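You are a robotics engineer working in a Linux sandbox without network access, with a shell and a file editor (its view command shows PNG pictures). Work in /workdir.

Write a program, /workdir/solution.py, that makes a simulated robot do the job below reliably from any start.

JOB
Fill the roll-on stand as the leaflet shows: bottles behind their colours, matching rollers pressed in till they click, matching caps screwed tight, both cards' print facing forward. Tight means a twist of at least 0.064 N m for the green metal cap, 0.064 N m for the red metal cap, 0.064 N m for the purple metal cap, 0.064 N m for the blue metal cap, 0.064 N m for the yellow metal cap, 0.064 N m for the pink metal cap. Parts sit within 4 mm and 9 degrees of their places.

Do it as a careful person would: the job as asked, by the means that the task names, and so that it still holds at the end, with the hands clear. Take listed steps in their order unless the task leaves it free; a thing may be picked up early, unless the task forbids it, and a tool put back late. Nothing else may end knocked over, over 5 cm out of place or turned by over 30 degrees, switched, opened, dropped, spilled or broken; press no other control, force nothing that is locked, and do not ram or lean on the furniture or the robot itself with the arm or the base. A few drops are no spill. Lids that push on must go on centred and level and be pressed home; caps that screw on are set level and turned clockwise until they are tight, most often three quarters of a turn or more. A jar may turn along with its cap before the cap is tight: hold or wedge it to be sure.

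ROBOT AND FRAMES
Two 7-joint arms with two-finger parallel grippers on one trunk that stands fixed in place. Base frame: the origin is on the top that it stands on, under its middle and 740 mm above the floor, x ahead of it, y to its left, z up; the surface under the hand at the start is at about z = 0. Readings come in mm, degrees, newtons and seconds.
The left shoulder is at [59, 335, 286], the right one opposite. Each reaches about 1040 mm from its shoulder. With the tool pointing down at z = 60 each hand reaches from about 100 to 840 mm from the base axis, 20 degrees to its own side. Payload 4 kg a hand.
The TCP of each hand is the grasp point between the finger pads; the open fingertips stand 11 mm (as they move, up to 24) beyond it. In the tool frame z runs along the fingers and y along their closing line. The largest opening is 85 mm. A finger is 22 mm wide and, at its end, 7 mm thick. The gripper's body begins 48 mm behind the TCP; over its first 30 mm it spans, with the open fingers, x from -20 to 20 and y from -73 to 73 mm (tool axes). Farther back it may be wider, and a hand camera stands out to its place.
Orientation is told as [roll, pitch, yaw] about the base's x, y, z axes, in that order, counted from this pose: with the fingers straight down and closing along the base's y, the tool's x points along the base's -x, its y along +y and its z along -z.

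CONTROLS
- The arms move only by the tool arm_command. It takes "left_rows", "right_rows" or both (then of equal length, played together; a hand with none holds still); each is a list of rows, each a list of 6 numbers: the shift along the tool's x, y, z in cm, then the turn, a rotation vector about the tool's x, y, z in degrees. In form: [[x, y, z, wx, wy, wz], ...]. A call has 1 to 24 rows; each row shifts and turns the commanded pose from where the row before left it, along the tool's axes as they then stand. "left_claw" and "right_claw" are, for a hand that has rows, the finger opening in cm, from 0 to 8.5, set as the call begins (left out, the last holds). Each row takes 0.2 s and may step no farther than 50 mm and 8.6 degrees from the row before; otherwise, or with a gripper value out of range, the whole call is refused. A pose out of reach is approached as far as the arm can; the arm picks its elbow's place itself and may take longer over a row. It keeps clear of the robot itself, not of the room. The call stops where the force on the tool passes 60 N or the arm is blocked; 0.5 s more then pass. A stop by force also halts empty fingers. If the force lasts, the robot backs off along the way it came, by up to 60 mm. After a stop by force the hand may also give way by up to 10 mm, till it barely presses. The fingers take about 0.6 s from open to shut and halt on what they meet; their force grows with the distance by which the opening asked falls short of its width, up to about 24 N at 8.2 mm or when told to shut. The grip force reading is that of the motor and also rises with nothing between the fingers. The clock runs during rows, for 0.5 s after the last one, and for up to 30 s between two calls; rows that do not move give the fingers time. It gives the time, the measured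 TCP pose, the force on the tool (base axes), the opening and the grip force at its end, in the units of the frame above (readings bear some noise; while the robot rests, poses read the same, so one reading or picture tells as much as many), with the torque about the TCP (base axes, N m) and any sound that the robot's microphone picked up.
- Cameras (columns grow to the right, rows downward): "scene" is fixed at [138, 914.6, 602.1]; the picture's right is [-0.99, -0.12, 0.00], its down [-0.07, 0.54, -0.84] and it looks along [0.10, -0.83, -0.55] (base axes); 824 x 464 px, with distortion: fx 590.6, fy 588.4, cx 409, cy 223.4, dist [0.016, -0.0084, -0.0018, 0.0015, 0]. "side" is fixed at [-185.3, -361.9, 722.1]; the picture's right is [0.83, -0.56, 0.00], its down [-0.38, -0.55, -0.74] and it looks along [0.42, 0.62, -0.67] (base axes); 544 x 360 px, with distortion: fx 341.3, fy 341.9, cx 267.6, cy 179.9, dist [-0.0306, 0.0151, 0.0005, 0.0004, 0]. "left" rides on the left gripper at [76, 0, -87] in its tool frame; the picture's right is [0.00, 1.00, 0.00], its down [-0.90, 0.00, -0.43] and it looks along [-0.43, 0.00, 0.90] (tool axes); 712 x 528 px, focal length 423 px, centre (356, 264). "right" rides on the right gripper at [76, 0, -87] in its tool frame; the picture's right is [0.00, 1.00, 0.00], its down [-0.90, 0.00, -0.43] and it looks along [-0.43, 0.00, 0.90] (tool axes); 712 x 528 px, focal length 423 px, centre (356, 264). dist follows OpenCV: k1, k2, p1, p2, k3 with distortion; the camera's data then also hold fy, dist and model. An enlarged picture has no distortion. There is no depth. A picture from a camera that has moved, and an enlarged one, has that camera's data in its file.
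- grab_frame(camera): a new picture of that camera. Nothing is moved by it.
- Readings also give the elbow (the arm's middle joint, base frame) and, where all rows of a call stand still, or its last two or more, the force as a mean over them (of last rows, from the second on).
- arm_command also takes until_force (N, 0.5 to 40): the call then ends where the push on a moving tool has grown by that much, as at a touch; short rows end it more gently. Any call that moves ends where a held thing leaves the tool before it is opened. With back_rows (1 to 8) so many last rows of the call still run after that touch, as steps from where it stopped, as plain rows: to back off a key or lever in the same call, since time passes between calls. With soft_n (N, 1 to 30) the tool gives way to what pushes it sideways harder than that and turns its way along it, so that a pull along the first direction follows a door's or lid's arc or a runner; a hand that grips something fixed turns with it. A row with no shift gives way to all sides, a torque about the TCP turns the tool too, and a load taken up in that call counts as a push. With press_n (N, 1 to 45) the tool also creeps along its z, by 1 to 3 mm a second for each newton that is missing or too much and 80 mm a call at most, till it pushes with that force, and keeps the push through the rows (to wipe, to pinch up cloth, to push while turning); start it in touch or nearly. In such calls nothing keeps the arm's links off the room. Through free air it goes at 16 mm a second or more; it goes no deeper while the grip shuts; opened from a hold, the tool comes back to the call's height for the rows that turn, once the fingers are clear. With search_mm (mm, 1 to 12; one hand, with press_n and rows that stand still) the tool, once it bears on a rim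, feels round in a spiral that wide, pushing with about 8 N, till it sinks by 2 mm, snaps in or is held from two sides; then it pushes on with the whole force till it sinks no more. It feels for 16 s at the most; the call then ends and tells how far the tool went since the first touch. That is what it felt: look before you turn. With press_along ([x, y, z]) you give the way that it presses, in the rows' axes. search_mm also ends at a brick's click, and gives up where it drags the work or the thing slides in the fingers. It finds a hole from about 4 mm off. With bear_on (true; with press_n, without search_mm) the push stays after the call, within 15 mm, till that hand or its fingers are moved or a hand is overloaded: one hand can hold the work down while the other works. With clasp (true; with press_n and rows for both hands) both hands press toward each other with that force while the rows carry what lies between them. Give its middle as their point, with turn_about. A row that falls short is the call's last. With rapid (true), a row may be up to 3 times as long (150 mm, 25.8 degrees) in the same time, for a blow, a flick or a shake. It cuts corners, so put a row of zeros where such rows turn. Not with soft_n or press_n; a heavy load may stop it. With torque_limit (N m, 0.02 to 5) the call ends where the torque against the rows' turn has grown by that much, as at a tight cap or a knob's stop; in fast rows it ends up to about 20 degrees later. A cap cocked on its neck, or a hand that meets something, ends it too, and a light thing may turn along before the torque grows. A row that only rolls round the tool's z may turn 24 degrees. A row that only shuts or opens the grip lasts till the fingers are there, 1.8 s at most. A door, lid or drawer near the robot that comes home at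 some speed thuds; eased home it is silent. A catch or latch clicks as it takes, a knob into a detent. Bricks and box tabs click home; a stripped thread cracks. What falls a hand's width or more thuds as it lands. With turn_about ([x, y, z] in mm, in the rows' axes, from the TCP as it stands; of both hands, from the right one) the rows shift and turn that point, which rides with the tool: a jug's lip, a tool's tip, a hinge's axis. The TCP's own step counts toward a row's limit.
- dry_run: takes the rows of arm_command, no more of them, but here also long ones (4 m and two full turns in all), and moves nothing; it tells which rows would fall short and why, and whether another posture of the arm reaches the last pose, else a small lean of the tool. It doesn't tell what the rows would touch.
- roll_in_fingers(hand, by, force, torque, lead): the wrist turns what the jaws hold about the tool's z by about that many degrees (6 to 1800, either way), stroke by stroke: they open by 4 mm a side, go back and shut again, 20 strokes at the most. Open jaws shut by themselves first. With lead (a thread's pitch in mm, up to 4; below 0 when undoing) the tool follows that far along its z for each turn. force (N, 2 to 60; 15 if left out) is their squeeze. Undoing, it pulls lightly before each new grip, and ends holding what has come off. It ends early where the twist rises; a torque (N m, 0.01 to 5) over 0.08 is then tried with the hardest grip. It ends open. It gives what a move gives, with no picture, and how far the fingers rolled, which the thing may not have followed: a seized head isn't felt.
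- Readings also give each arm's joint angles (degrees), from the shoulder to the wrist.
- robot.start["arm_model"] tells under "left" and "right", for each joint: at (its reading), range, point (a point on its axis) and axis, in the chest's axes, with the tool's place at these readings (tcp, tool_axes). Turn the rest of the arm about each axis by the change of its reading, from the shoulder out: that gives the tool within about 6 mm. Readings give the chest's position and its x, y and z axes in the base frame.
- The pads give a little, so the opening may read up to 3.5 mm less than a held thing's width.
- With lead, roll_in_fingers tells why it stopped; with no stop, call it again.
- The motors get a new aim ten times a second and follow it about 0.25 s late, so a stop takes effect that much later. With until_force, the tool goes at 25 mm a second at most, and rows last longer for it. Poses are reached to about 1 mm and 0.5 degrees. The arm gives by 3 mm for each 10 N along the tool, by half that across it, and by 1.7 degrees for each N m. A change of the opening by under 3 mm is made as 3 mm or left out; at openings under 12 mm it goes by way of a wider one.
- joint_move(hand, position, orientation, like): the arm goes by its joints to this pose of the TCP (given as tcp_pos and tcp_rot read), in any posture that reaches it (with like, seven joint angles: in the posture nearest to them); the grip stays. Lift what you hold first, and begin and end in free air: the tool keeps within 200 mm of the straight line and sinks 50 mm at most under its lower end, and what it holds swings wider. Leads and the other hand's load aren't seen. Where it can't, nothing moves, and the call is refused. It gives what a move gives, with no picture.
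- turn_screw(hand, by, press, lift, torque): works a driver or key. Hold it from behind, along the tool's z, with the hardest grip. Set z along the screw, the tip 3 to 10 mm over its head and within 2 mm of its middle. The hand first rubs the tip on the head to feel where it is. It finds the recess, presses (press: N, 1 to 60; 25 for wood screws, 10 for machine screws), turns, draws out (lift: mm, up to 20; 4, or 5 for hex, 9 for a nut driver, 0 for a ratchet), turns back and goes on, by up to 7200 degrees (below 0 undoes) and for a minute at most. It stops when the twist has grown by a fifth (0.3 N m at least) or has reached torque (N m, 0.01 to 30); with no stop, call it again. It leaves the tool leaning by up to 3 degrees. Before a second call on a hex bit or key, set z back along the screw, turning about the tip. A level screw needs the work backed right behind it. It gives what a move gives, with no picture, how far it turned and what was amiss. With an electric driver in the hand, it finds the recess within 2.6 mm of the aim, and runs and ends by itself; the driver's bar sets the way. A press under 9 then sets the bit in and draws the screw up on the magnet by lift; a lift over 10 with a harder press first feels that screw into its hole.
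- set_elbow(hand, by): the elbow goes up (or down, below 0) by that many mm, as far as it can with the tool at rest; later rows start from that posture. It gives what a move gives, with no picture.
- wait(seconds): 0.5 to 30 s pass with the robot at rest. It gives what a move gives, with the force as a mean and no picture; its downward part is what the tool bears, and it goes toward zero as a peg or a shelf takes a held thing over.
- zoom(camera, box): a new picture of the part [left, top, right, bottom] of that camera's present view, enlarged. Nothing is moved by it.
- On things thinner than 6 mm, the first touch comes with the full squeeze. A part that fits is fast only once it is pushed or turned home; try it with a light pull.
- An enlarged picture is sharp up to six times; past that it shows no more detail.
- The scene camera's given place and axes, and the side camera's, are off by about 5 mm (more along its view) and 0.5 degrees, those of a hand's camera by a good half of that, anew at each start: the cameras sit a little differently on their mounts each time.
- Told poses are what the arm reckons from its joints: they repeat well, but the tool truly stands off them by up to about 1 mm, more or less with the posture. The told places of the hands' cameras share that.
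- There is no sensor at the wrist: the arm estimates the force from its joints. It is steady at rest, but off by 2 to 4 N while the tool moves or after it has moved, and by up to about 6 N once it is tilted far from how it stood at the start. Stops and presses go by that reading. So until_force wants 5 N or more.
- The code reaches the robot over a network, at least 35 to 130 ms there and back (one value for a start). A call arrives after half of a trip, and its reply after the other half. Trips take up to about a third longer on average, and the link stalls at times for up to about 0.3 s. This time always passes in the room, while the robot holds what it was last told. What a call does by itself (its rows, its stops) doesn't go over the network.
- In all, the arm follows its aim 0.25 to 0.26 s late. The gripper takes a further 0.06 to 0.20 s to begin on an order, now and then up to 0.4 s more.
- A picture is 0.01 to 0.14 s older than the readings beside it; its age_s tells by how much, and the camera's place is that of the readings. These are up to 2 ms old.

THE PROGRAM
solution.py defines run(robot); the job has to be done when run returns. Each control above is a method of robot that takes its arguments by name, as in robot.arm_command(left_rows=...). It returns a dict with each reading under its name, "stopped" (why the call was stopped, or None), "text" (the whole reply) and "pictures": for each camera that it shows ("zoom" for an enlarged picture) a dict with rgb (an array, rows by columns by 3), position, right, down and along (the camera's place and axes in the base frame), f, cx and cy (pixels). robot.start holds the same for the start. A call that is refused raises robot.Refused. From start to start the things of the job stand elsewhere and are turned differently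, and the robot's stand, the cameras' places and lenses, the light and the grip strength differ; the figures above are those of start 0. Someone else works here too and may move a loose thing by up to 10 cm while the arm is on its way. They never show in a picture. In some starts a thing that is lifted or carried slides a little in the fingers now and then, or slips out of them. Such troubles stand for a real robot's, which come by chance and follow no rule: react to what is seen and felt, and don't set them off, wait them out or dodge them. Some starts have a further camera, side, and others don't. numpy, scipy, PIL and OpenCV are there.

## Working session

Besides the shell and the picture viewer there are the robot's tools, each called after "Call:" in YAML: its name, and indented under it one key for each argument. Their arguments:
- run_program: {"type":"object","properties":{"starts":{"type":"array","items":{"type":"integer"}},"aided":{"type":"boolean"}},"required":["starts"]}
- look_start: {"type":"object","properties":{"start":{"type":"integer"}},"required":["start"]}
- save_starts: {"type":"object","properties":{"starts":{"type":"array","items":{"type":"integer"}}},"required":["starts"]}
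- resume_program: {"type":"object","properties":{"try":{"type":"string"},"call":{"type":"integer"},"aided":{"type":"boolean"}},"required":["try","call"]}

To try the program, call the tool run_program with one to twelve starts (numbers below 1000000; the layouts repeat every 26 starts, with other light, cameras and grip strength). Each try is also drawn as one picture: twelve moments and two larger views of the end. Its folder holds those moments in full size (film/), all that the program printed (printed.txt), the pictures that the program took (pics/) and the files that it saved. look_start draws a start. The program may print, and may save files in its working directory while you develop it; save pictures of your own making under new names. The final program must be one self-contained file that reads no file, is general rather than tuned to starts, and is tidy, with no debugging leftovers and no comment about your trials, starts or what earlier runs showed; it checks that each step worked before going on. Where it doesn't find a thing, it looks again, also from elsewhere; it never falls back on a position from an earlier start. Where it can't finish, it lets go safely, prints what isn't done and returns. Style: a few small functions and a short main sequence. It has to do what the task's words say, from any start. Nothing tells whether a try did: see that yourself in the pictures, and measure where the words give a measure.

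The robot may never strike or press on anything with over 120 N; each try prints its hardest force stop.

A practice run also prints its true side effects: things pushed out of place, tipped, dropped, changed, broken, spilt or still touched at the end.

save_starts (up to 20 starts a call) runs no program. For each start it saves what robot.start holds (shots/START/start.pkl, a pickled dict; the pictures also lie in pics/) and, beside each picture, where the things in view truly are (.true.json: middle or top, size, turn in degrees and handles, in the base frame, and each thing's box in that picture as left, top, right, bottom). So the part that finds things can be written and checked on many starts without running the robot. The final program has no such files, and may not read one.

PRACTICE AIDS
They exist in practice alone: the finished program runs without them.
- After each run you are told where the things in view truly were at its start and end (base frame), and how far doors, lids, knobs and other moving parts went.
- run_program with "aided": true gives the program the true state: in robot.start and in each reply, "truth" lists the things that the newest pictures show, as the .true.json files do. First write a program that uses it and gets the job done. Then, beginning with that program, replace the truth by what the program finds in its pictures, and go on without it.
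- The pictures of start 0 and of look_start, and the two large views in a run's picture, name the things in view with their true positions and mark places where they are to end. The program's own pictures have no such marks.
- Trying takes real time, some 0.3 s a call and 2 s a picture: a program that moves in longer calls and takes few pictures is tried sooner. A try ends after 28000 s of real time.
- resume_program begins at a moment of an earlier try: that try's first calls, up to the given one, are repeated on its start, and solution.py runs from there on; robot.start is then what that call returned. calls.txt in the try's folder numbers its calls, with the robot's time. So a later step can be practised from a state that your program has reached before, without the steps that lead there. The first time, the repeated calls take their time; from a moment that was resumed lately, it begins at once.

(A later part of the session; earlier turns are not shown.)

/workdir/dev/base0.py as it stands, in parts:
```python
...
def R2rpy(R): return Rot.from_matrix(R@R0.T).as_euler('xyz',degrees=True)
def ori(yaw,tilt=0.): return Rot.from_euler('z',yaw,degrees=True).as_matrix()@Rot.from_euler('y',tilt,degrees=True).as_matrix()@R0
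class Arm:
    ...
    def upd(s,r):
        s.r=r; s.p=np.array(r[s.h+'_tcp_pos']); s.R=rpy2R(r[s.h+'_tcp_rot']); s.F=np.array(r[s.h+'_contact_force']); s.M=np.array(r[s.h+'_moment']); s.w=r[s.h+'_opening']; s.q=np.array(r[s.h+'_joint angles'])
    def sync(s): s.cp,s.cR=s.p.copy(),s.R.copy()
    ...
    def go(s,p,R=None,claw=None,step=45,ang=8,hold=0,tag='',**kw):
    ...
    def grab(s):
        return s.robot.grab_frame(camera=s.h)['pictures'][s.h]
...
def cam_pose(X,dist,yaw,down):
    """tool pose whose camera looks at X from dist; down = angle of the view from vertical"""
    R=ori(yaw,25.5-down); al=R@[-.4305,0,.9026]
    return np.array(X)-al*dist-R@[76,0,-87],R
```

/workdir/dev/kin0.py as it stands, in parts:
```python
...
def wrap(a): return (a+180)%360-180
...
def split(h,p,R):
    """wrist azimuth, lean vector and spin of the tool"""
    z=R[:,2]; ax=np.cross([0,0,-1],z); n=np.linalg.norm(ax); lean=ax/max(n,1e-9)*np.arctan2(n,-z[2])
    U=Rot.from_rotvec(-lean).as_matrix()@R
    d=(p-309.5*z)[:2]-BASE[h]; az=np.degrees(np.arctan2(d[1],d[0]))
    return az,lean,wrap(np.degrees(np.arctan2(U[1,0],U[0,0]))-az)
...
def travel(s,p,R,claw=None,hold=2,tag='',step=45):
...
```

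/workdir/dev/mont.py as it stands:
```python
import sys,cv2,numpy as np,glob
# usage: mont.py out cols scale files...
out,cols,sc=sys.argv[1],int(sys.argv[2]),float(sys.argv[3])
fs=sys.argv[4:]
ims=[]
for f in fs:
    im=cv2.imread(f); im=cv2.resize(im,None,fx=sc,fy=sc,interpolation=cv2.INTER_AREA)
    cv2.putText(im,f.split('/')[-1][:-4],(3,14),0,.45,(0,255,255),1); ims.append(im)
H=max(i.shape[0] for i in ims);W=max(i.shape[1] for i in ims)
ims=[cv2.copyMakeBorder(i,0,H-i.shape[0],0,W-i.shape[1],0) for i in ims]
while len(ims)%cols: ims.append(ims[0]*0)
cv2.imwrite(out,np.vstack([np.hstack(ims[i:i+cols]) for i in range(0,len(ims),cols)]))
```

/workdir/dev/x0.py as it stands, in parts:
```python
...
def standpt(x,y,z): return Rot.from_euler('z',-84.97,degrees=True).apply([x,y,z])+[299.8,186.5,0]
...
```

```bash
cd /workdir; cut -c1-230 runs/019_start0/printed.txt | head -22
```

```text
    {'roll-on stand': ([300.0, 186.0, 16.0], -85.0, 0), 'green roll-on ': ([321.0, 237.0, 42.0], -85.0, 0), 'green roller i': ([329.0, 337.0, 6.0], -130.0, 90), 'green metal ca': ([321.0, 237.0, 84.0], -95.0, 0)}
[129.7] roll p[320.7 236.2 102.4] e[0. 0. 0.] F[-0.4 -0.1  2.1] M[-0.01 -0.06  0.1 ] w28.5 gf0.1 ['fingers rolled: 100.0', 'strokes: 2']
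    [ 16.3 -77.1] [  0.    0.  159.7]
    {'roll-on stand': ([299.0, 186.0, 16.0], -85.0, 0), 'green roll-on ': ([320.0, 236.0, 42.0], -89.0, 0), 'green roller i': ([329.0, 337.0, 6.0], -130.0, 90), 'green metal ca': ([320.0, 236.0, 83.0], 165.0, 0)}
[144.4] roll p[320.7 236.1 101.9] e[0. 0. 0.] F[-1.3 -2.1 -0.8] M[ 0.38 -0.24 -0.14] w28.9 gf0.1 ['fingers rolled: 100.0', 'strokes: 3']
    [  23.8 -113. ] [  0.1  -0.1 120. ]
    {'roll-on stand': ([299.0, 186.0, 16.0], -85.0, 0), 'green roll-on ': ([320.0, 236.0, 42.0], -89.0, 0), 'green roller i': ([329.0, 337.0, 6.0], -130.0, 90), 'green metal ca': ([320.0, 236.0, 82.0], 65.0, 0)}
[158.3] roll p[321.  235.8 101.3] e[0. 0. 0.] F[-1.2 -1.3 -0.3] M[ 0.19 -0.1  -0.01] w28.5 gf0.1 ['fingers rolled: 100.0', 'strokes: 2']
    [  31.4 -149.4] [ 0.  -0.2 79.7]
    {'roll-on stand': ([299.0, 186.0, 16.0], -85.0, 0), 'green roll-on ': ([320.0, 236.0, 42.0], -89.0, 0), 'green roller i': ([329.0, 337.0, 6.0], -130.0, 90), 'green metal ca': ([320.0, 236.0, 82.0], -33.0, 0)}
[179.0] roll p[321.2 235.7 100.6] e[0. 0. 0.] F[-1.3 -2.3 -0.4] M[ 0.28 -0.22 -0.24] w28.9 gf0.1 ['fingers rolled: 100.0', 'strokes: 2']
    [  25.7 -132. ] [-0.2 -0.4 99.9]
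    {'roll-on stand': ([299.0, 186.0, 16.0], -85.0, 0), 'green roll-on ': ([320.0, 236.0, 42.0], -89.0, 0), 'green roller i': ([329.0, 337.0, 6.0], -130.0, 90), 'green metal ca': ([320.0, 236.0, 81.0], -132.0, 0)}
[199.4] roll p[320.8 235.7 100.3] e[0. 0. 0.] F[-0.7 -0.8 -1.2] M[ 0.12 -0.2  -0.14] w28.9 gf0.1 ['fingers rolled: 100.0', 'strokes: 3']
    [  20.3 -115.1] [ -0.7   0.  119.8]
    {'roll-on stand': ([299.0, 186.0, 16.0], -85.0, 0), 'green roll-on ': ([320.0, 236.0, 42.0], -89.0, 0), 'green roller i': ([329.0, 337.0, 6.0], -130.0, 90), 'green metal ca': ([320.0, 236.0, 81.0], 128.0, 0)}
[213.3] roll p[320.  236.6  99.8] e[0. 0. 0.] F[-1.3 -0.2  0.3] M[-0.06 -0.33 -0.15] w28.9 gf0.1 ['fingers rolled: 100.0', 'strokes: 2']
    [  28.7 -151. ] [-0.7 -0.4 80. ]
    {'roll-on stand': ([299.0, 186.0, 16.0], -85.0, 0), 'green roll-on ': ([321.0, 236.0, 42.0], -89.0, 0), 'green roller i': ([329.0, 337.0, 6.0], -130.0, 90), 'green metal ca': ([321.0, 236.0, 80.0], 30.0, 0)}
[233.4] roll p[320.5 236.1  99.9] e[0. 0. 0.] F[-0.1 -0.5 -1.7] M[-0.1  -0.13 -0.09] w28.9 gf0.0 ['fingers rolled: 100.0', 'strokes: 2']
    [  23.6 -133.5] [ -1.1  -0.3 100. ]
    {'roll-on stand': ([299.0, 186.0, 16.0], -85.0, 0), 'green roll-on ': ([320.0, 236.0, 42.0], -89.0, 0), 'green roller i': ([329.0, 337.0, 6.0], -130.0, 90), 'green metal ca': ([320.0, 236.0, 80.0], -70.0, 0)}
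```

```bash
cd /workdir; grep -n "233.4\|213.3" runs/019_start0/calls.txt
cat > dev/e14.py <<'E'
def tr(A,robot,K):
    r=robot.zoom(camera='right',box=[178,200,534,464]); T={t['name']:t for t in r['truth']}
    c,b,s=T['green metal cap'],T['green roll-on bottle'],T['roll-on stand']
    return f"cap {c['yaw']} z{c['centre'][2]} bottle {b['yaw']} rel {wrap(c['yaw']-b['yaw'])} stand {s['yaw']}"
def run(robot):
    L,A=Arm(robot,'left'),Arm(robot,'right'); K=standpt(-48,26,0)
    print(tr(A,robot,K))
    for tq in (.01,.02,.02,.03,.04,.05,.06,.07,.08,.08,.09):
        y=R2rpy(A.R)[2]; t=A.r['time']
        r=robot.roll_in_fingers(hand='right',by=40,force=15,torque=tq,lead=2.0); A.upd(r); A.sync()
        print(tq,round(r['time']-t),r['fingers rolled'],r['strokes'],'rose' in r['text'],round(wrap(y-R2rpy(A.R)[2]),1),A.q[6],tr(A,robot,K))
E
cat dev/base0.py dev/kin0.py dev/vis0.py dev/x0.py dev/e14.py > solution.py
```

```text
114:114 213.3 s roll_in_fingers
116:116 233.4 s roll_in_fingers
117:117 233.4 s zoom
```

Call:
resume_program:
  try: "019_start0"
  call: 116
  aided: true

```text
start 0: the program ran to its end; ended at 395 s after 23 calls; force stops 0; side effects: none; picture: runs/020_start0/film.png
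truly, at the start (base frame, mm): roll-on stand middle [299.0, 186.0, 16.0], turned -85.0 degrees; green roll-on bottle middle [444.0, 232.0, 34.0], turned -99.0 degrees; red roll-on bottle middle [182.0, 394.0, 34.0], turned -90.0 degrees; purple roll-on bottle middle [240.0, 381.0, 34.0], turned -67.0 degrees; blue roll-on bottle middle [202.0, 451.0, 34.0], turned -83.0 degrees; yellow roll-on bottle middle [129.0, 276.0, 34.0], turned -122.0 degrees; pink roll-on bottle middle [271.0, 429.0, 34.0], turned -86.0 degrees; header card middle [414.0, 400.0, 80.0], turned -95.0 degrees; price card middle [380.0, 403.0, 32.0], turned -95.0 degrees; green roller insert middle [329.0, 337.0, 6.0], turned -130.0 degrees; red roller insert middle [399.0, -119.0, 6.0], turned -135.0 degrees; purple roller insert middle [176.0, 186.0, 6.0], turned 22.0 degrees; blue roller insert middle [196.0, 259.0, 6.0], turned 119.0 degrees; yellow roller insert middle [170.0, -166.0, 6.0], turned 79.0 degrees; pink roller insert middle [106.0, 96.0, 6.0], turned 86.0 degrees; green metal cap middle [167.0, -15.0, 15.0], turned -94.0 degrees
truly, at the end (base frame, mm): roll-on stand middle [266.0, 242.0, 16.0], turned -158.0 degrees; green roll-on bottle middle [320.0, 235.0, 42.0], turned -163.0 degrees; red roll-on bottle middle [182.0, 394.0, 34.0], turned -90.0 degrees; purple roll-on bottle middle [240.0, 381.0, 34.0], turned -67.0 degrees; blue roll-on bottle middle [202.0, 451.0, 34.0], turned -83.0 degrees; yellow roll-on bottle middle [129.0, 276.0, 34.0], turned -122.0 degrees; pink roll-on bottle middle [271.0, 429.0, 34.0], turned -86.0 degrees; header card middle [414.0, 400.0, 80.0], turned -95.0 degrees; price card middle [380.0, 403.0, 32.0], turned -95.0 degrees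; green roller insert middle [329.0, 337.0, 6.0], turned -130.0 degrees; red roller insert middle [320.0, 235.0, 78.0], turned 166.0 degrees; purple roller insert middle [140.0, 185.0, 6.0], turned 9.0 degrees; blue roller insert middle [172.0, 289.0, 6.0], turned 131.0 degrees; yellow roller insert middle [170.0, -166.0, 6.0], turned 79.0 degrees; pink roller insert middle [106.0, 96.0, 6.0], turned 86.0 degrees; green metal cap middle [320.0, 235.0, 80.0], turned -173.0 degrees
cap -70.0 z80.0 bottle -89.0 rel 19.0 stand -85.0
0.01 17 2.0 2 True 5.9 -138.7 cap -78.0 z80.0 bottle -88.0 rel 10.0 stand -85.0
0.02 16 2.0 2 True 6.2 -144.2 cap -86.0 z80.0 bottle -87.0 rel 1.0 stand -85.0
0.02 17 3.0 2 True -37.7 -111.0 cap -92.0 z80.0 bottle -88.0 rel -4.0 stand -85.0
0.03 12 2.0 2 True 7.8 -118.0 cap -99.0 z80.0 bottle -89.0 rel -10.0 stand -86.0
0.04 11 2.0 2 True 9.1 -126.2 cap -108.0 z80.0 bottle -98.0 rel -10.0 stand -97.0
0.05 12 2.0 2 True 9.8 -134.8 cap -118.0 z80.0 bottle -108.0 rel -10.0 stand -107.0
0.06 17 2.0 2 True 10.8 -144.4 cap -130.0 z80.0 bottle -119.0 rel -11.0 stand -117.0
0.07 18 9.0 2 True -29.6 -118.1 cap -136.0 z80.0 bottle -126.0 rel -10.0 stand -124.0
0.08 12 2.0 2 True 10.7 -127.7 cap -148.0 z80.0 bottle -137.0 rel -11.0 stand -136.0
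0.08 12 17.0 2 True 18.0 -143.7 cap -165.0 z80.0 bottle -154.0 rel -11.0 stand -152.0
0.09 18 18.0 2 True -27.5 -119.1 cap -173.0 z80.0 bottle -163.0 rel -10.0 stand -158.0
```

```bash
cd /workdir; cat > dev/e15.py <<'E'
def tr(A,robot,K):
    r=robot.zoom(camera='right',box=[178,200,534,464]); T={t['name']:t for t in r['truth']}
    c,b,s=T['green metal cap'],T['green roll-on bottle'],T['roll-on stand']
    return f"cap {c['yaw']} z{c['centre'][2]} b {b['yaw']} rel {wrap(c['yaw']-b['yaw'])} st {s['yaw']} {s['centre'][:2]}"
def run(robot):
    L,A=Arm(robot,'left'),Arm(robot,'right'); K=standpt(-48,26,0)
    def cmd(tag,rows,**k):
        y=R2rpy(A.R)[2]; t=A.r['time']
        r=robot.arm_command(right_rows=rows,**k); A.upd(r)
        x=[l[:40] for l in r['text'].split('\n') if not l.startswith(('left_','right_','chest','time'))]
        print(tag,round(r['time']-t,1),round((y-R2rpy(A.R)[2])%360,1),A.p.round(1),'Fz',A.F[2],'Mz',A.M[2],'J',A.q[[2,6]].round(),x,tr(A,robot,K)); return r
    for i in range(5):
        r=cmd('turn',[[0]*6]*2+[[0,0,0,0,0,12]]*14,press_n=12,torque_limit=.25)
        if r['stopped']:
            r=cmd('slow',[[0]*6]*2+[[0,0,0,0,0,2]]*10,press_n=12,torque_limit=.25)
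            if r['stopped']: break
        robot.arm_command(right_rows=[[0]*6],right_claw=2.8)
        robot.arm_command(right_rows=[[0,0,0,0,0,-24]]*7+[[0]*6])
        A.upd(robot.arm_command(right_rows=[[0]*6],right_claw=0))
    cmd('force',[[0]*6]*3+[[0,0,0,0,0,3]]*10,press_n=12)
    cmd('open',[[0]*6],right_claw=3)
    cmd('up',[[0,0,-3,0,0,0]])
E
cat dev/base0.py dev/kin0.py dev/vis0.py dev/x0.py dev/e15.py > solution.py
```

```text
(no output)
```

Call:
resume_program:
  try: "012_start0"
  call: 102
  aided: true

```text
start 0: the program ran to its end; ended at 155 s after 20 calls; force stops 0; side effects: none; picture: runs/021_start0/film.png
truly, at the start (base frame, mm): roll-on stand middle [299.0, 186.0, 16.0], turned -85.0 degrees; green roll-on bottle middle [444.0, 232.0, 34.0], turned -99.0 degrees; red roll-on bottle middle [182.0, 394.0, 34.0], turned -90.0 degrees; purple roll-on bottle middle [240.0, 381.0, 34.0], turned -67.0 degrees; blue roll-on bottle middle [202.0, 451.0, 34.0], turned -83.0 degrees; yellow roll-on bottle middle [129.0, 276.0, 34.0], turned -122.0 degrees; pink roll-on bottle middle [271.0, 429.0, 34.0], turned -86.0 degrees; header card middle [414.0, 400.0, 80.0], turned -95.0 degrees; price card middle [380.0, 403.0, 32.0], turned -95.0 degrees; green roller insert middle [329.0, 337.0, 6.0], turned -130.0 degrees; red roller insert middle [399.0, -119.0, 6.0], turned -135.0 degrees; purple roller insert middle [176.0, 186.0, 6.0], turned 22.0 degrees; blue roller insert middle [196.0, 259.0, 6.0], turned 119.0 degrees; yellow roller insert middle [170.0, -166.0, 6.0], turned 79.0 degrees; pink roller insert middle [106.0, 96.0, 6.0], turned 86.0 degrees; green metal cap middle [167.0, -15.0, 15.0], turned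 -94.0 degrees
truly, at the end (base frame, mm): roll-on stand middle [267.0, 238.0, 16.0], turned -147.0 degrees; green roll-on bottle middle [322.0, 243.0, 42.0], turned -151.0 degrees; red roll-on bottle middle [182.0, 394.0, 34.0], turned -90.0 degrees; purple roll-on bottle middle [240.0, 381.0, 34.0], turned -67.0 degrees; blue roll-on bottle middle [202.0, 451.0, 34.0], turned -83.0 degrees; yellow roll-on bottle middle [129.0, 276.0, 34.0], turned -122.0 degrees; pink roll-on bottle middle [271.0, 429.0, 34.0], turned -86.0 degrees; header card middle [414.0, 400.0, 80.0], turned -95.0 degrees; price card middle [380.0, 403.0, 32.0], turned -95.0 degrees; green roller insert middle [329.0, 337.0, 6.0], turned -130.0 degrees; red roller insert middle [321.0, 243.0, 78.0], turned 179.0 degrees; purple roller insert middle [163.0, 198.0, 6.0], turned 15.0 degrees; blue roller insert middle [185.0, 278.0, 6.0], turned -59.0 degrees; yellow roller insert middle [170.0, -166.0, 6.0], turned 79.0 degrees; pink roller insert middle [106.0, 96.0, 6.0], turned 86.0 degrees; green metal cap middle [322.0, 243.0, 82.0], turned -141.0 degrees
turn 7.1 167.5 [322.8 237.2 101.4] Fz 11.1 Mz -0.07 J [  35. -135.] ['right joints allow a turn about the tool'] cap 95.0 z82.0 b -85.0 rel -180.0 st -85.0 [300.0, 186.0]
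turn 5.3 168.3 [322.2 238.1  92. ] Fz 12.3 Mz -0.09 J [ -17. -162.] ['right joints allow a turn about the tool'] cap -75.0 z81.0 b -85.0 rel 10.0 st -85.0 [300.0, 187.0]
turn 2.2 20.6 [321.1 239.8  82.5] Fz -0.6 Mz -0.21 J [-62. -35.] ['right joints allow a turn about the tool', 'stopped in row 5 (right hand): the torqu'] cap -109.0 z82.0 b -120.0 rel 11.0 st -117.0 [276.0, 210.0]
slow 1.7 3.3 [321.7 240.5  82.6] Fz -1.1 Mz -0.11 J [-61. -38.] ['right joints allow a turn about the tool', 'stopped in row 6 (right hand): the torqu'] cap -112.0 z82.0 b -123.0 rel 11.0 st -118.0 [275.0, 211.0]
force 3.2 29.3 [322.1 243.   82.3] Fz 11.2 Mz 0.34 J [-55. -66.] ['right joints allow a turn about the tool'] cap -141.0 z82.0 b -152.0 rel 11.0 st -146.0 [267.0, 238.0]
open 1.4 359.8 [322.2 243.   82.2] Fz 0.4 Mz -0.15 J [-55. -65.] ['right joints allow a turn about the tool'] cap -141.0 z82.0 b -151.0 rel 10.0 st -147.0 [267.0, 238.0]
up 0.8 0.9 [321.4 240.  103.8] Fz -1.8 Mz -0.18 J [-55. -65.] ['right joints allow a turn about the tool'] cap -141.0 z82.0 b -151.0 rel 10.0 st -147.0 [267.0, 238.0]
```

```bash
cd /workdir; cat > dev/e15.py <<'E'
def tr(A,robot,K):
    r=robot.zoom(camera='right',box=[178,200,534,464]); T={t['name']:t for t in r['truth']}
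    c,b,s=T['green metal cap'],T['green roll-on bottle'],T['roll-on stand']
    return f"cap {c['yaw']} z{c['centre'][2]} b {b['yaw']} rel {wrap(c['yaw']-b['yaw'])} st {s['yaw']} {s['centre'][:2]}"
def run(robot):
    L,A=Arm(robot,'left'),Arm(robot,'right'); K=standpt(-48,26,0)
    print([l for l in robot.start['text'].split('\n') if 'allow' in l])
    def cmd(tag,rows,**k):
        y=R2rpy(A.R)[2]; t=A.r['time']
        r=robot.arm_command(right_rows=rows,**k); A.upd(r)
        x=[l[:40] for l in r['text'].split('\n') if not l.startswith(('left','right','chest','time'))]
        print(tag,round(r['time']-t,1),round((y-R2rpy(A.R)[2])%360,1),A.p.round(1),'Fz',A.F[2],'Mz',A.M[2],'J',A.q[[2,6]].round(),x,tr(A,robot,K)); return r
    robot.arm_command(right_rows=[[0]*6],right_claw=2.8)
    robot.arm_command(right_rows=[[0,0,0,0,0,-20]]*5+[[0]*6])
    A.upd(robot.arm_command(right_rows=[[0]*6],right_claw=0))
    D=[[0,0,.45,0,0,0]]*2
    for i in range(6):
        r=cmd('turn',D+[[0,0,0,0,0,12]]*14,torque_limit=.25)
        if r['stopped']:
            r=cmd('slow',D+[[0,0,0,0,0,2]]*10,torque_limit=.25)
            if r['stopped']: break
        robot.arm_command(right_rows=[[0,0,-.8,0,0,0]])
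        robot.arm_command(right_rows=[[0]*6],right_claw=2.8)
        robot.arm_command(right_rows=[[0,0,0,0,0,-24]]*7+[[0]*6])
        A.upd(robot.arm_command(right_rows=[[0]*6],right_claw=0))
    cmd('force',D+[[0,0,0,0,0,3]]*10)
    cmd('force',[[0,0,.5,0,0,0]]+[[0,0,0,0,0,3]]*10)
    cmd('unload',[[0,0,-1.2,0,0,0]])
    cmd('open',[[0]*6],right_claw=3)
    cmd('up',[[0,0,-3,0,0,0]])
E
cat dev/base0.py dev/kin0.py dev/vis0.py dev/x0.py dev/e15.py > solution.py
```

```text
(no output)
```

Call:
resume_program:
  try: "012_start0"
  call: 102
  aided: true

```text
start 0: the program ran to its end; ended at 181 s after 41 calls; force stops 0; side effects: none; picture: runs/022_start0/film.png
truly, at the start (base frame, mm): roll-on stand middle [299.0, 186.0, 16.0], turned -85.0 degrees; green roll-on bottle middle [444.0, 232.0, 34.0], turned -99.0 degrees; red roll-on bottle middle [182.0, 394.0, 34.0], turned -90.0 degrees; purple roll-on bottle middle [240.0, 381.0, 34.0], turned -67.0 degrees; blue roll-on bottle middle [202.0, 451.0, 34.0], turned -83.0 degrees; yellow roll-on bottle middle [129.0, 276.0, 34.0], turned -122.0 degrees; pink roll-on bottle middle [271.0, 429.0, 34.0], turned -86.0 degrees; header card middle [414.0, 400.0, 80.0], turned -95.0 degrees; price card middle [380.0, 403.0, 32.0], turned -95.0 degrees; green roller insert middle [329.0, 337.0, 6.0], turned -130.0 degrees; red roller insert middle [399.0, -119.0, 6.0], turned -135.0 degrees; purple roller insert middle [176.0, 186.0, 6.0], turned 22.0 degrees; blue roller insert middle [196.0, 259.0, 6.0], turned 119.0 degrees; yellow roller insert middle [170.0, -166.0, 6.0], turned 79.0 degrees; pink roller insert middle [106.0, 96.0, 6.0], turned 86.0 degrees; green metal cap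 middle [167.0, -15.0, 15.0], turned -94.0 degrees
truly, at the end (base frame, mm): roll-on stand middle [297.0, 186.0, 16.0], turned -88.0 degrees; green roll-on bottle middle [321.0, 235.0, 42.0], turned -89.0 degrees; red roll-on bottle middle [182.0, 394.0, 34.0], turned -90.0 degrees; purple roll-on bottle middle [240.0, 381.0, 34.0], turned -67.0 degrees; blue roll-on bottle middle [202.0, 451.0, 34.0], turned -83.0 degrees; yellow roll-on bottle middle [129.0, 276.0, 34.0], turned -122.0 degrees; pink roll-on bottle middle [271.0, 429.0, 34.0], turned -86.0 degrees; header card middle [414.0, 400.0, 80.0], turned -95.0 degrees; price card middle [380.0, 403.0, 32.0], turned -95.0 degrees; green roller insert middle [329.0, 337.0, 6.0], turned -130.0 degrees; red roller insert middle [322.0, 235.0, 78.0], turned -117.0 degrees; purple roller insert middle [176.0, 186.0, 6.0], turned 22.0 degrees; blue roller insert middle [196.0, 259.0, 6.0], turned 119.0 degrees; yellow roller insert middle [170.0, -166.0, 6.0], turned 79.0 degrees; pink roller insert middle [106.0, 96.0, 6.0], turned 86.0 degrees; green metal cap middle [321.0, 235.0, 80.0], turned -100.0 degrees
["right joints allow a turn about the tool's z of: [220.0, -180.0]"]
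turn 3.7 167.8 [321.9 237.3 100.5] Fz 9.0 Mz 0.1 J [-33. -70.] [] cap 94.0 z82.0 b -85.0 rel 179.0 st -85.0 [300.0, 186.0]
turn 4.2 167.9 [322.2 237.2  98.1] Fz 7.9 Mz -0.11 J [-34. -70.] [] cap -65.0 z82.0 b -87.0 rel 22.0 st -85.0 [300.0, 186.0]
turn 3.7 168.1 [322.1 236.9  98.2] Fz 8.3 Mz -0.14 J [-33. -70.] [] cap 122.0 z81.0 b -87.0 rel -151.0 st -85.0 [300.0, 186.0]
turn 3.8 167.7 [322.2 237.2  98.2] Fz 8.8 Mz -0.06 J [-32. -70.] [] cap -47.0 z80.0 b -86.0 rel 39.0 st -85.0 [299.0, 186.0]
turn 1.9 29.2 [322.  236.8  96.5] Fz 1.5 Mz -0.21 J [-60.  58.] ['stopped in row 5 (right hand): the torqu'] cap -66.0 z80.0 b -83.0 rel 17.0 st -85.0 [299.0, 186.0]
slow 3.6 18.4 [321.9 237.3  96.4] Fz 0.1 Mz -0.11 J [-56.  41.] ['stopped in row 12 (right hand): the torq'] cap -84.0 z80.0 b -85.0 rel 1.0 st -85.0 [299.0, 186.0]
force 3.0 29.7 [322.2 238.6  94.1] Fz 9.6 Mz 0.04 J [-50.  14.] [] cap -102.0 z79.0 b -91.0 rel -11.0 st -86.0 [299.0, 188.0]
force 2.8 29.5 [322.3 238.8  88.1] Fz 8.2 Mz 0.22 J [-44. -14.] [] cap -102.0 z79.0 b -91.0 rel -11.0 st -86.0 [299.0, 188.0]
unload 0.7 0.6 [322.3 236.6  94.5] Fz -1.0 Mz -0.05 J [-44. -14.] [] cap -103.0 z86.0 b -92.0 rel -11.0 st -88.0 [297.0, 186.0]
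open 1.0 0.0 [322.1 237.6  93.9] Fz -1.1 Mz -0.07 J [-44. -14.] [] cap -100.0 z80.0 b -89.0 rel -11.0 st -88.0 [297.0, 186.0]
up 1.0 0.0 [321.8 237.6 124.7] Fz 1.5 Mz -0.03 J [-46. -14.] [] cap -100.0 z80.0 b -89.0 rel -11.0 st -88.0 [297.0, 186.0]
```

```bash
cd /workdir; tail -3 runs/022_start0/calls.txt; cat > dev/e16.py <<'E'
def tr(A,robot,K):
    r=robot.zoom(camera='right',box=[178,200,534,464]); T={t['name']:t for t in r['truth']}
    c,b,s=T['green metal cap'],T['green roll-on bottle'],T['roll-on stand']
    return f"cap {c['yaw']} z{c['centre'][2]} b {b['yaw']} rel {wrap(c['yaw']-b['yaw'])} st {s['yaw']} {s['centre'][:2]}"
def run(robot):
    L,A=Arm(robot,'left'),Arm(robot,'right'); K=np.array([321,235.3,0])
    A.go(K+[0,0,104],hold=2); A.go(A.cp,claw=0,hold=3)
    o=[]
    for z in range(102,78,-2):
        r=robot.arm_command(right_rows=[[0,0,.2,0,0,0],[0]*6,[0]*6]); A.upd(r); o.append((z,float(A.p[2]),float(A.F[2])))
        if A.p[2]<95: break
    print(o)
    A.cp[2]=z; A.go(K+[0,0,A.p[2]],hold=1); A.go(A.cp,claw=30,hold=2); A.go(K+[0,0,101],hold=2)
    print(tr(A,robot,K))
    for f in (3,5,8,11,15,20):
        r=robot.roll_in_fingers(hand='right',by=12,force=f,torque=5); A.upd(r)
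        print(f,r['fingers rolled'],r['strokes'],tr(A,robot,K))
E
cat dev/base0.py dev/kin0.py dev/vis0.py dev/x0.py dev/e16.py > solution.py
```

```text
141 180.3 s zoom
142 181.2 s arm_command
143 181.2 s zoom
```

Call:
resume_program:
  try: "022_start0"
  call: 142
  aided: true

```text
start 0: the program ran to its end; ended at 229 s after 28 calls; force stops 0; side effects: none; picture: runs/023_start0/film.png
truly, at the start (base frame, mm): roll-on stand middle [299.0, 186.0, 16.0], turned -85.0 degrees; green roll-on bottle middle [444.0, 232.0, 34.0], turned -99.0 degrees; red roll-on bottle middle [182.0, 394.0, 34.0], turned -90.0 degrees; purple roll-on bottle middle [240.0, 381.0, 34.0], turned -67.0 degrees; blue roll-on bottle middle [202.0, 451.0, 34.0], turned -83.0 degrees; yellow roll-on bottle middle [129.0, 276.0, 34.0], turned -122.0 degrees; pink roll-on bottle middle [271.0, 429.0, 34.0], turned -86.0 degrees; header card middle [414.0, 400.0, 80.0], turned -95.0 degrees; price card middle [380.0, 403.0, 32.0], turned -95.0 degrees; green roller insert middle [329.0, 337.0, 6.0], turned -130.0 degrees; red roller insert middle [399.0, -119.0, 6.0], turned -135.0 degrees; purple roller insert middle [176.0, 186.0, 6.0], turned 22.0 degrees; blue roller insert middle [196.0, 259.0, 6.0], turned 119.0 degrees; yellow roller insert middle [170.0, -166.0, 6.0], turned 79.0 degrees; pink roller insert middle [106.0, 96.0, 6.0], turned 86.0 degrees; green metal cap middle [167.0, -15.0, 15.0], turned -94.0 degrees
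truly, at the end (base frame, mm): roll-on stand middle [267.0, 239.0, 16.0], turned -156.0 degrees; green roll-on bottle middle [321.0, 235.0, 42.0], turned -160.0 degrees; red roll-on bottle middle [182.0, 394.0, 34.0], turned -90.0 degrees; purple roll-on bottle middle [240.0, 381.0, 34.0], turned -67.0 degrees; blue roll-on bottle middle [202.0, 451.0, 34.0], turned -83.0 degrees; yellow roll-on bottle middle [129.0, 276.0, 34.0], turned -122.0 degrees; pink roll-on bottle middle [271.0, 429.0, 34.0], turned -86.0 degrees; header card middle [414.0, 400.0, 80.0], turned -95.0 degrees; price card middle [380.0, 403.0, 32.0], turned -95.0 degrees; green roller insert middle [329.0, 337.0, 6.0], turned -130.0 degrees; red roller insert middle [321.0, 234.0, 78.0], turned 167.0 degrees; purple roller insert middle [161.0, 206.0, 6.0], turned 6.0 degrees; blue roller insert middle [178.0, 289.0, 6.0], turned 122.0 degrees; yellow roller insert middle [170.0, -166.0, 6.0], turned 79.0 degrees; pink roller insert middle [106.0, 96.0, 6.0], turned 86.0 degrees; green metal cap middle [321.0, 235.0, 80.0], turned -171.0 degrees
[182.3]  p[321.5 235.  103.5] e[ 0.5 -0.3 -0.5] F[-2.3 -2.5 -0.3] M[ 0.26 -0.46 -0.09] w30.3 gf0.0 
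[184.1]  p[321.5 235.  103.6] e[ 0.5 -0.3 -0.4] F[-2.1 -2.6  0. ] M[ 0.28 -0.47 -0.09] w18.5 gf23.8 
[(102, 103.5, 2.9), (100, 103.6, 5.8), (98, 103.5, 8.1), (96, 103.4, 10.7), (94, 103.1, 13.4), (92, 101.6, 13.3), (90, 99.3, 13.2), (88, 97.6, 13.9), (86, 96.4, 14.5), (84, 94.7, 15.5)]
[196.4]  p[321.6 235.3  94.7] e[0.6 0.  0. ] F[-1.1 -2.1  1.9] M[ 0.61 -0.37 -0.07] w18.5 gf23.5 
[197.9]  p[321.1 235.4  94. ] e[ 0.1  0.1 -0.7] F[-1.7 -2.8 -1. ] M[ 0.4  -0.38 -0.05] w30.3 gf0.1 
[199.1]  p[321.  234.9 100.7] e[ 0.  -0.4 -0.3] F[-1.5 -0.6 -1.9] M[ 0.15 -0.57 -0.19] w30.3 gf0.0 
cap -103.0 z80.0 b -93.0 rel -10.0 st -88.0 [296.0, 185.0]
3 12.0 1 cap -115.0 z80.0 b -104.0 rel -11.0 st -99.0 [287.0, 191.0]
5 12.0 1 cap -126.0 z80.0 b -115.0 rel -11.0 st -110.0 [279.0, 199.0]
8 12.0 1 cap -137.0 z80.0 b -126.0 rel -11.0 st -122.0 [274.0, 208.0]
11 12.0 1 cap -148.0 z80.0 b -138.0 rel -10.0 st -133.0 [269.0, 217.0]
15 12.0 1 cap -159.0 z80.0 b -149.0 rel -10.0 st -144.0 [267.0, 228.0]
20 12.0 1 cap -171.0 z80.0 b -160.0 rel -11.0 st -156.0 [267.0, 239.0]
```

```bash
cd /workdir; cat > dev/e17.py <<'E'
def run(robot):
    L,A=Arm(robot,'left'),Arm(robot,'right')
    A.travel([330,-250,350],ori(200))
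    for name,X,top,sy in (('header',[414,400],155,55.5),('price',[380,403],59,-60)):
        p=np.array([*X,top+8.]); R=ori(85+180) if name=='x' else ori(85)
        L.travel(p+[0,0,70+(name=='price')*60],R,claw=24); L.grab(); L.go(p,hold=2); L.grab(); L.go(p,claw=0,hold=4,tag='grip'); L.grab()
        L.go(p+[0,0,120 if name=='price' else 70],hold=1); L.grab()
        q=standpt(0,sy,top+8-5+32); R2=ori(95.03)
        L.travel(q+[0,0,40],R2); L.go(q+[0,0,6],hold=2); L.grab(); L.go(q-[0,0,32],until_force=5,tag='down'); print('bottom z',L.p[2]-8-top+5)
        L.go(L.cp,claw=12,hold=3); L.grab(); L.go(L.cp+[0,0,60 if name=='header' else 150]); L.grab()
    L.travel(*cam_pose(standpt(0,0,60),330,95,35)); L.grab()
    robot.zoom(camera='scene',box=[280,130,480,330])
E
cat dev/base0.py dev/kin0.py dev/vis0.py dev/x0.py dev/e17.py > solution.py
```

```text
(no output)
```

Call:
run_program:
  starts: [0]

```text
start 0: the program ran to its end; ended at 42 s after 37 calls; force stops 1, the hardest at 77 N; side effects: none; picture: runs/024_start0/film.png
truly, at the start (base frame, mm): roll-on stand middle [299.0, 186.0, 16.0], turned -85.0 degrees; green roll-on bottle middle [444.0, 232.0, 34.0], turned -99.0 degrees; red roll-on bottle middle [182.0, 394.0, 34.0], turned -90.0 degrees; purple roll-on bottle middle [240.0, 381.0, 34.0], turned -67.0 degrees; blue roll-on bottle middle [202.0, 451.0, 34.0], turned -83.0 degrees; yellow roll-on bottle middle [129.0, 276.0, 34.0], turned -122.0 degrees; pink roll-on bottle middle [271.0, 429.0, 34.0], turned -86.0 degrees; header card middle [414.0, 400.0, 80.0], turned -95.0 degrees; price card middle [380.0, 403.0, 32.0], turned -95.0 degrees; green roller insert middle [329.0, 337.0, 6.0], turned -130.0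 degrees; red roller insert middle [399.0, -119.0, 6.0], turned -135.0 degrees; purple roller insert middle [176.0, 186.0, 6.0], turned 22.0 degrees; blue roller insert middle [196.0, 259.0, 6.0], turned 119.0 degrees; yellow roller insert middle [170.0, -166.0, 6.0], turned 79.0 degrees; pink roller insert middle [106.0, 96.0, 6.0], turned 86.0 degrees; green metal cap middle [167.0, -15.0, 15.0], turned -94.0 degrees
truly, at the end (base frame, mm): roll-on stand middle [196.0, 92.0, 16.0], turned -83.0 degrees; green roll-on bottle middle [444.0, 232.0, 34.0], turned -99.0 degrees; red roll-on bottle middle [182.0, 394.0, 34.0], turned -90.0 degrees; purple roll-on bottle middle [240.0, 381.0, 34.0], turned -67.0 degrees; blue roll-on bottle middle [202.0, 451.0, 34.0], turned -83.0 degrees; yellow roll-on bottle middle [129.0, 276.0, 34.0], turned -122.0 degrees; pink roll-on bottle middle [271.0, 429.0, 34.0], turned -86.0 degrees; header card middle [252.0, 97.0, 83.0], turned -83.0 degrees; price card middle [292.0, 239.0, 1.0], turned -4.0 degrees; green roller insert middle [329.0, 337.0, 6.0], turned -130.0 degrees; red roller insert middle [399.0, -119.0, 6.0], turned -135.0 degrees; purple roller insert middle [32.0, 192.0, 6.0], turned -7.0 degrees; blue roller insert middle [196.0, 259.0, 6.0], turned 119.0 degrees; yellow roller insert middle [170.0, -166.0, 6.0], turned 79.0 degrees; pink roller insert middle [106.0, 96.0, 6.0], turned 86.0 degrees; green metal cap middle [167.0, -15.0, 15.0], turned -94.0 degrees
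0.25 0.08] w24.1 gf0.2 
[14.5]  p[413.9 400.2 161.8] e[-0.1  0.2 -1.2] F[ 0.4 -1.1  2.6] M[0.25 0.1  0.05] w24.1 gf0.1 
[16.3] grip p[413.9 400.2 161.8] e[-0.1  0.2 -1.2] F[ 0.4 -1.   2.8] M[0.22 0.09 0.04] w2.2 gf18.0 
[17.5]  p[414.3 401.1 232.4] e[ 0.3  1.1 -0.6] F[ 0.  -0.9  1.4] M[0.24 0.1  0.07] w2.2 gf18.4 
[19.7]  p[355.4 191.9 228.8] e[ 0.3  0.5 -1.2] F[ 1.7 -1.9  1.1] M[0.37 0.34 0.06] w2.2 gf18.4 
[20.8]  p[355.4 191.7 194.9] e[ 0.3  0.3 -1.1] F[ 0.6 -1.   1.1] M[0.25 0.08 0.01] w2.2 gf18.2 
[23.0] down p[355.8 192.3 164.9] e[0.7 0.9 6.9] F[ 0.2 -0.5  2.8] M[0.31 0.19 0.19] w2.2 gf18.7 ["stopped in row 1 (left hand): the force on the tool changed by as much as was asked; the commanded pose now lies on the row's line, as far along as the tool got"]
bottom z 6.900000000000006
[24.6]  p[355.9 191.2 164.9] e[ 0.1 -1.1  0. ] F[ 0.3 -0.8  1.8] M[0.22 0.15 0.22] w11.8 gf0.0 
[25.6]  p[355.4 191.8 224.6] e[-0.4 -0.5 -0.3] F[ 0.  -0.9  1.2] M[0.24 0.1  0.15] w11.8 gf0.1 
[27.6]  p[379.9 402.9 196.9] e[-0.1 -0.1 -0.1] F[-0.3 -1.8  0.5] M[ 0.44  0.13 -0.03] w24.1 gf0.1 
[29.2]  p[379.2 402.1  67.1] e[-0.8 -0.9  0.1] F[ 0.1 -1.   2.6] M[0.24 0.06 0.05] w24.1 gf0.1 
[31.2] grip p[379.3 402.1  67.1] e[-0.7 -0.9  0.1] F[ 0. -1.  3.] M[0.25 0.06 0.06] w2.2 gf18.0 
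[32.6]  p[379.5 402.5 187.3] e[-0.5 -0.5  0.3] F[-1.  -1.1  1.4] M[ 0.44 -0.11  0.  ] w2.2 gf18.3 
[35.0]  p[242.7 178.3 142.6] e[ 2.7 -2.9  8.6] F[ 5.3  0.4 24.5] M[0.35 0.1  0.13] w2.2 gf18.3 
[35.8]  p[242.5 178.2 143. ] e[ 2.5 -3.  43. ] F[-1.4  0.8 15.5] M[0.14 0.07 0.06] w2.2 gf18.5 ['stops so far: 1, the hardest at 77 N', 'stopped in row 2 (left hand): the force on the tool passed its limit at 77 N (the readings are from after the stop); the commanded pose is now the measured one']
[36.8] down p[242.4 178.2 143.1] e[ 2.4 -3.  81.1] F[-0.9  0.4  6. ] M[0.18 0.05 0.05] w2.2 gf18.4 ['stops so far: 1, the hardest at 77 N', "stopped in row 1 (left hand): the force on the tool changed by as much as was asked; the commanded pose now lies on the row's line, as far along as the tool got"]
bottom z 81.1
[38.7]  p[242.  178.2 143.1] e[-0.4  0.   0. ] F[-0.5 -0.6  2.1] M[0.03 0.07 0.02] w11.8 gf0.1 ['stops so far: 1, the hardest at 77 N']
[40.1]  p[243.1 179.1 293. ] e[ 0.7  0.9 -0.1] F[ 0.2 -2.2  0.6] M[ 0.47  0.09 -0.01] w11.8 gf0.1 ['stops so far: 1, the hardest at 77 N']
[41.8]  p[309.4  87.2 257.1] e[0.9 0.3 0. ] F[ 0.5 -1.7  2.2] M[0.21 0.27 0.06] w11.8 gf0.0 ['stops so far: 1, the hardest at 77 N']
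```

```bash
cd /workdir; ls runs/024_start0/pics/*.png | tr '\n' ' '; python3 dev/mont.py dev/v.png 3 0.6 $(ls runs/024_start0/pics/*left.png | sed -n '2,13p')
```

```text
runs/024_start0/pics/000_left.png runs/024_start0/pics/000_right.png runs/024_start0/pics/000_scene.png runs/024_start0/pics/000_side.png runs/024_start0/pics/006_left.png runs/024_start0/pics/008_left.png runs/024_start0/pics/011_left.png runs/024_start0/pics/013_left.png runs/024_start0/pics/016_left.png runs/024_start0/pics/020_left.png runs/024_start0/pics/022_left.png runs/024_start0/pics/024_left.png runs/024_start0/pics/027_left.png runs/024_start0/pics/029_left.png runs/024_start0/pics/031_left.png runs/024_start0/pics/035_left.png runs/024_start0/pics/038_left.png runs/024_start0/pics/041_left.png runs/024_start0/pics/043_left.png runs/024_start0/pics/044_zoom.png 
```

View /workdir/dev/v.png

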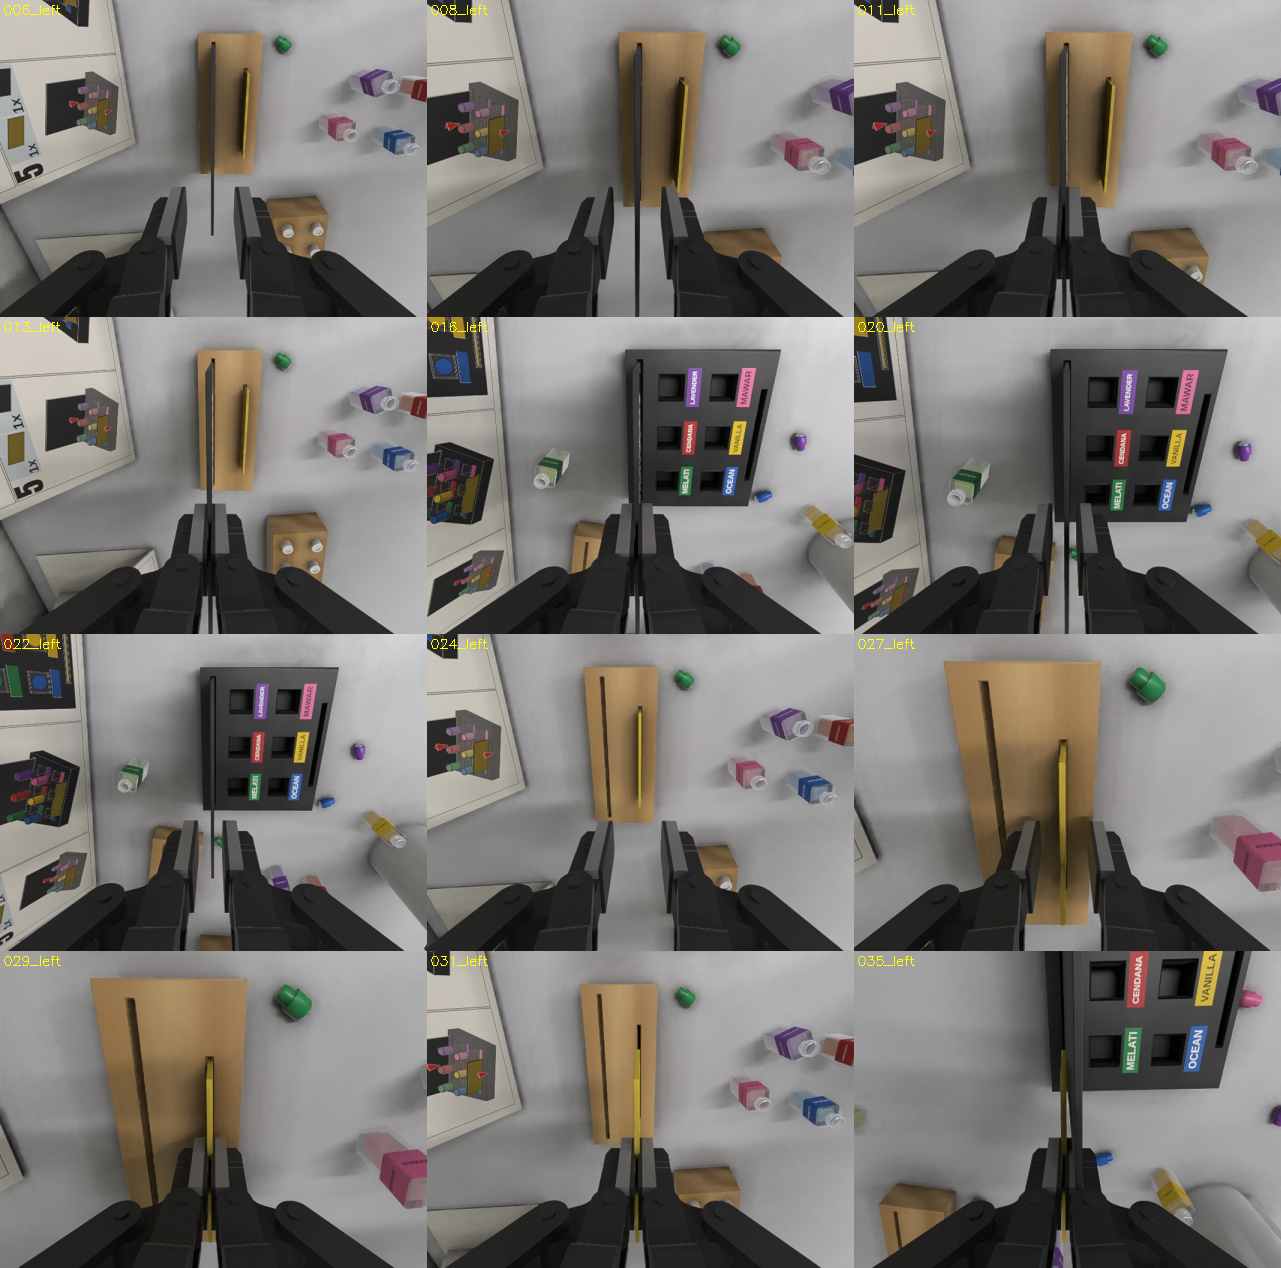

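```bash
cd /workdir; python3 dev/mont.py dev/v.png 3 0.55 $(for s in 1 2 3 4 5 6 9 10 12 17 21 23; do cp shots/$s/pics/000_scene.png /tmp/s$s.png; echo /tmp/s$s.png; done)
```

```text
(no output)
```

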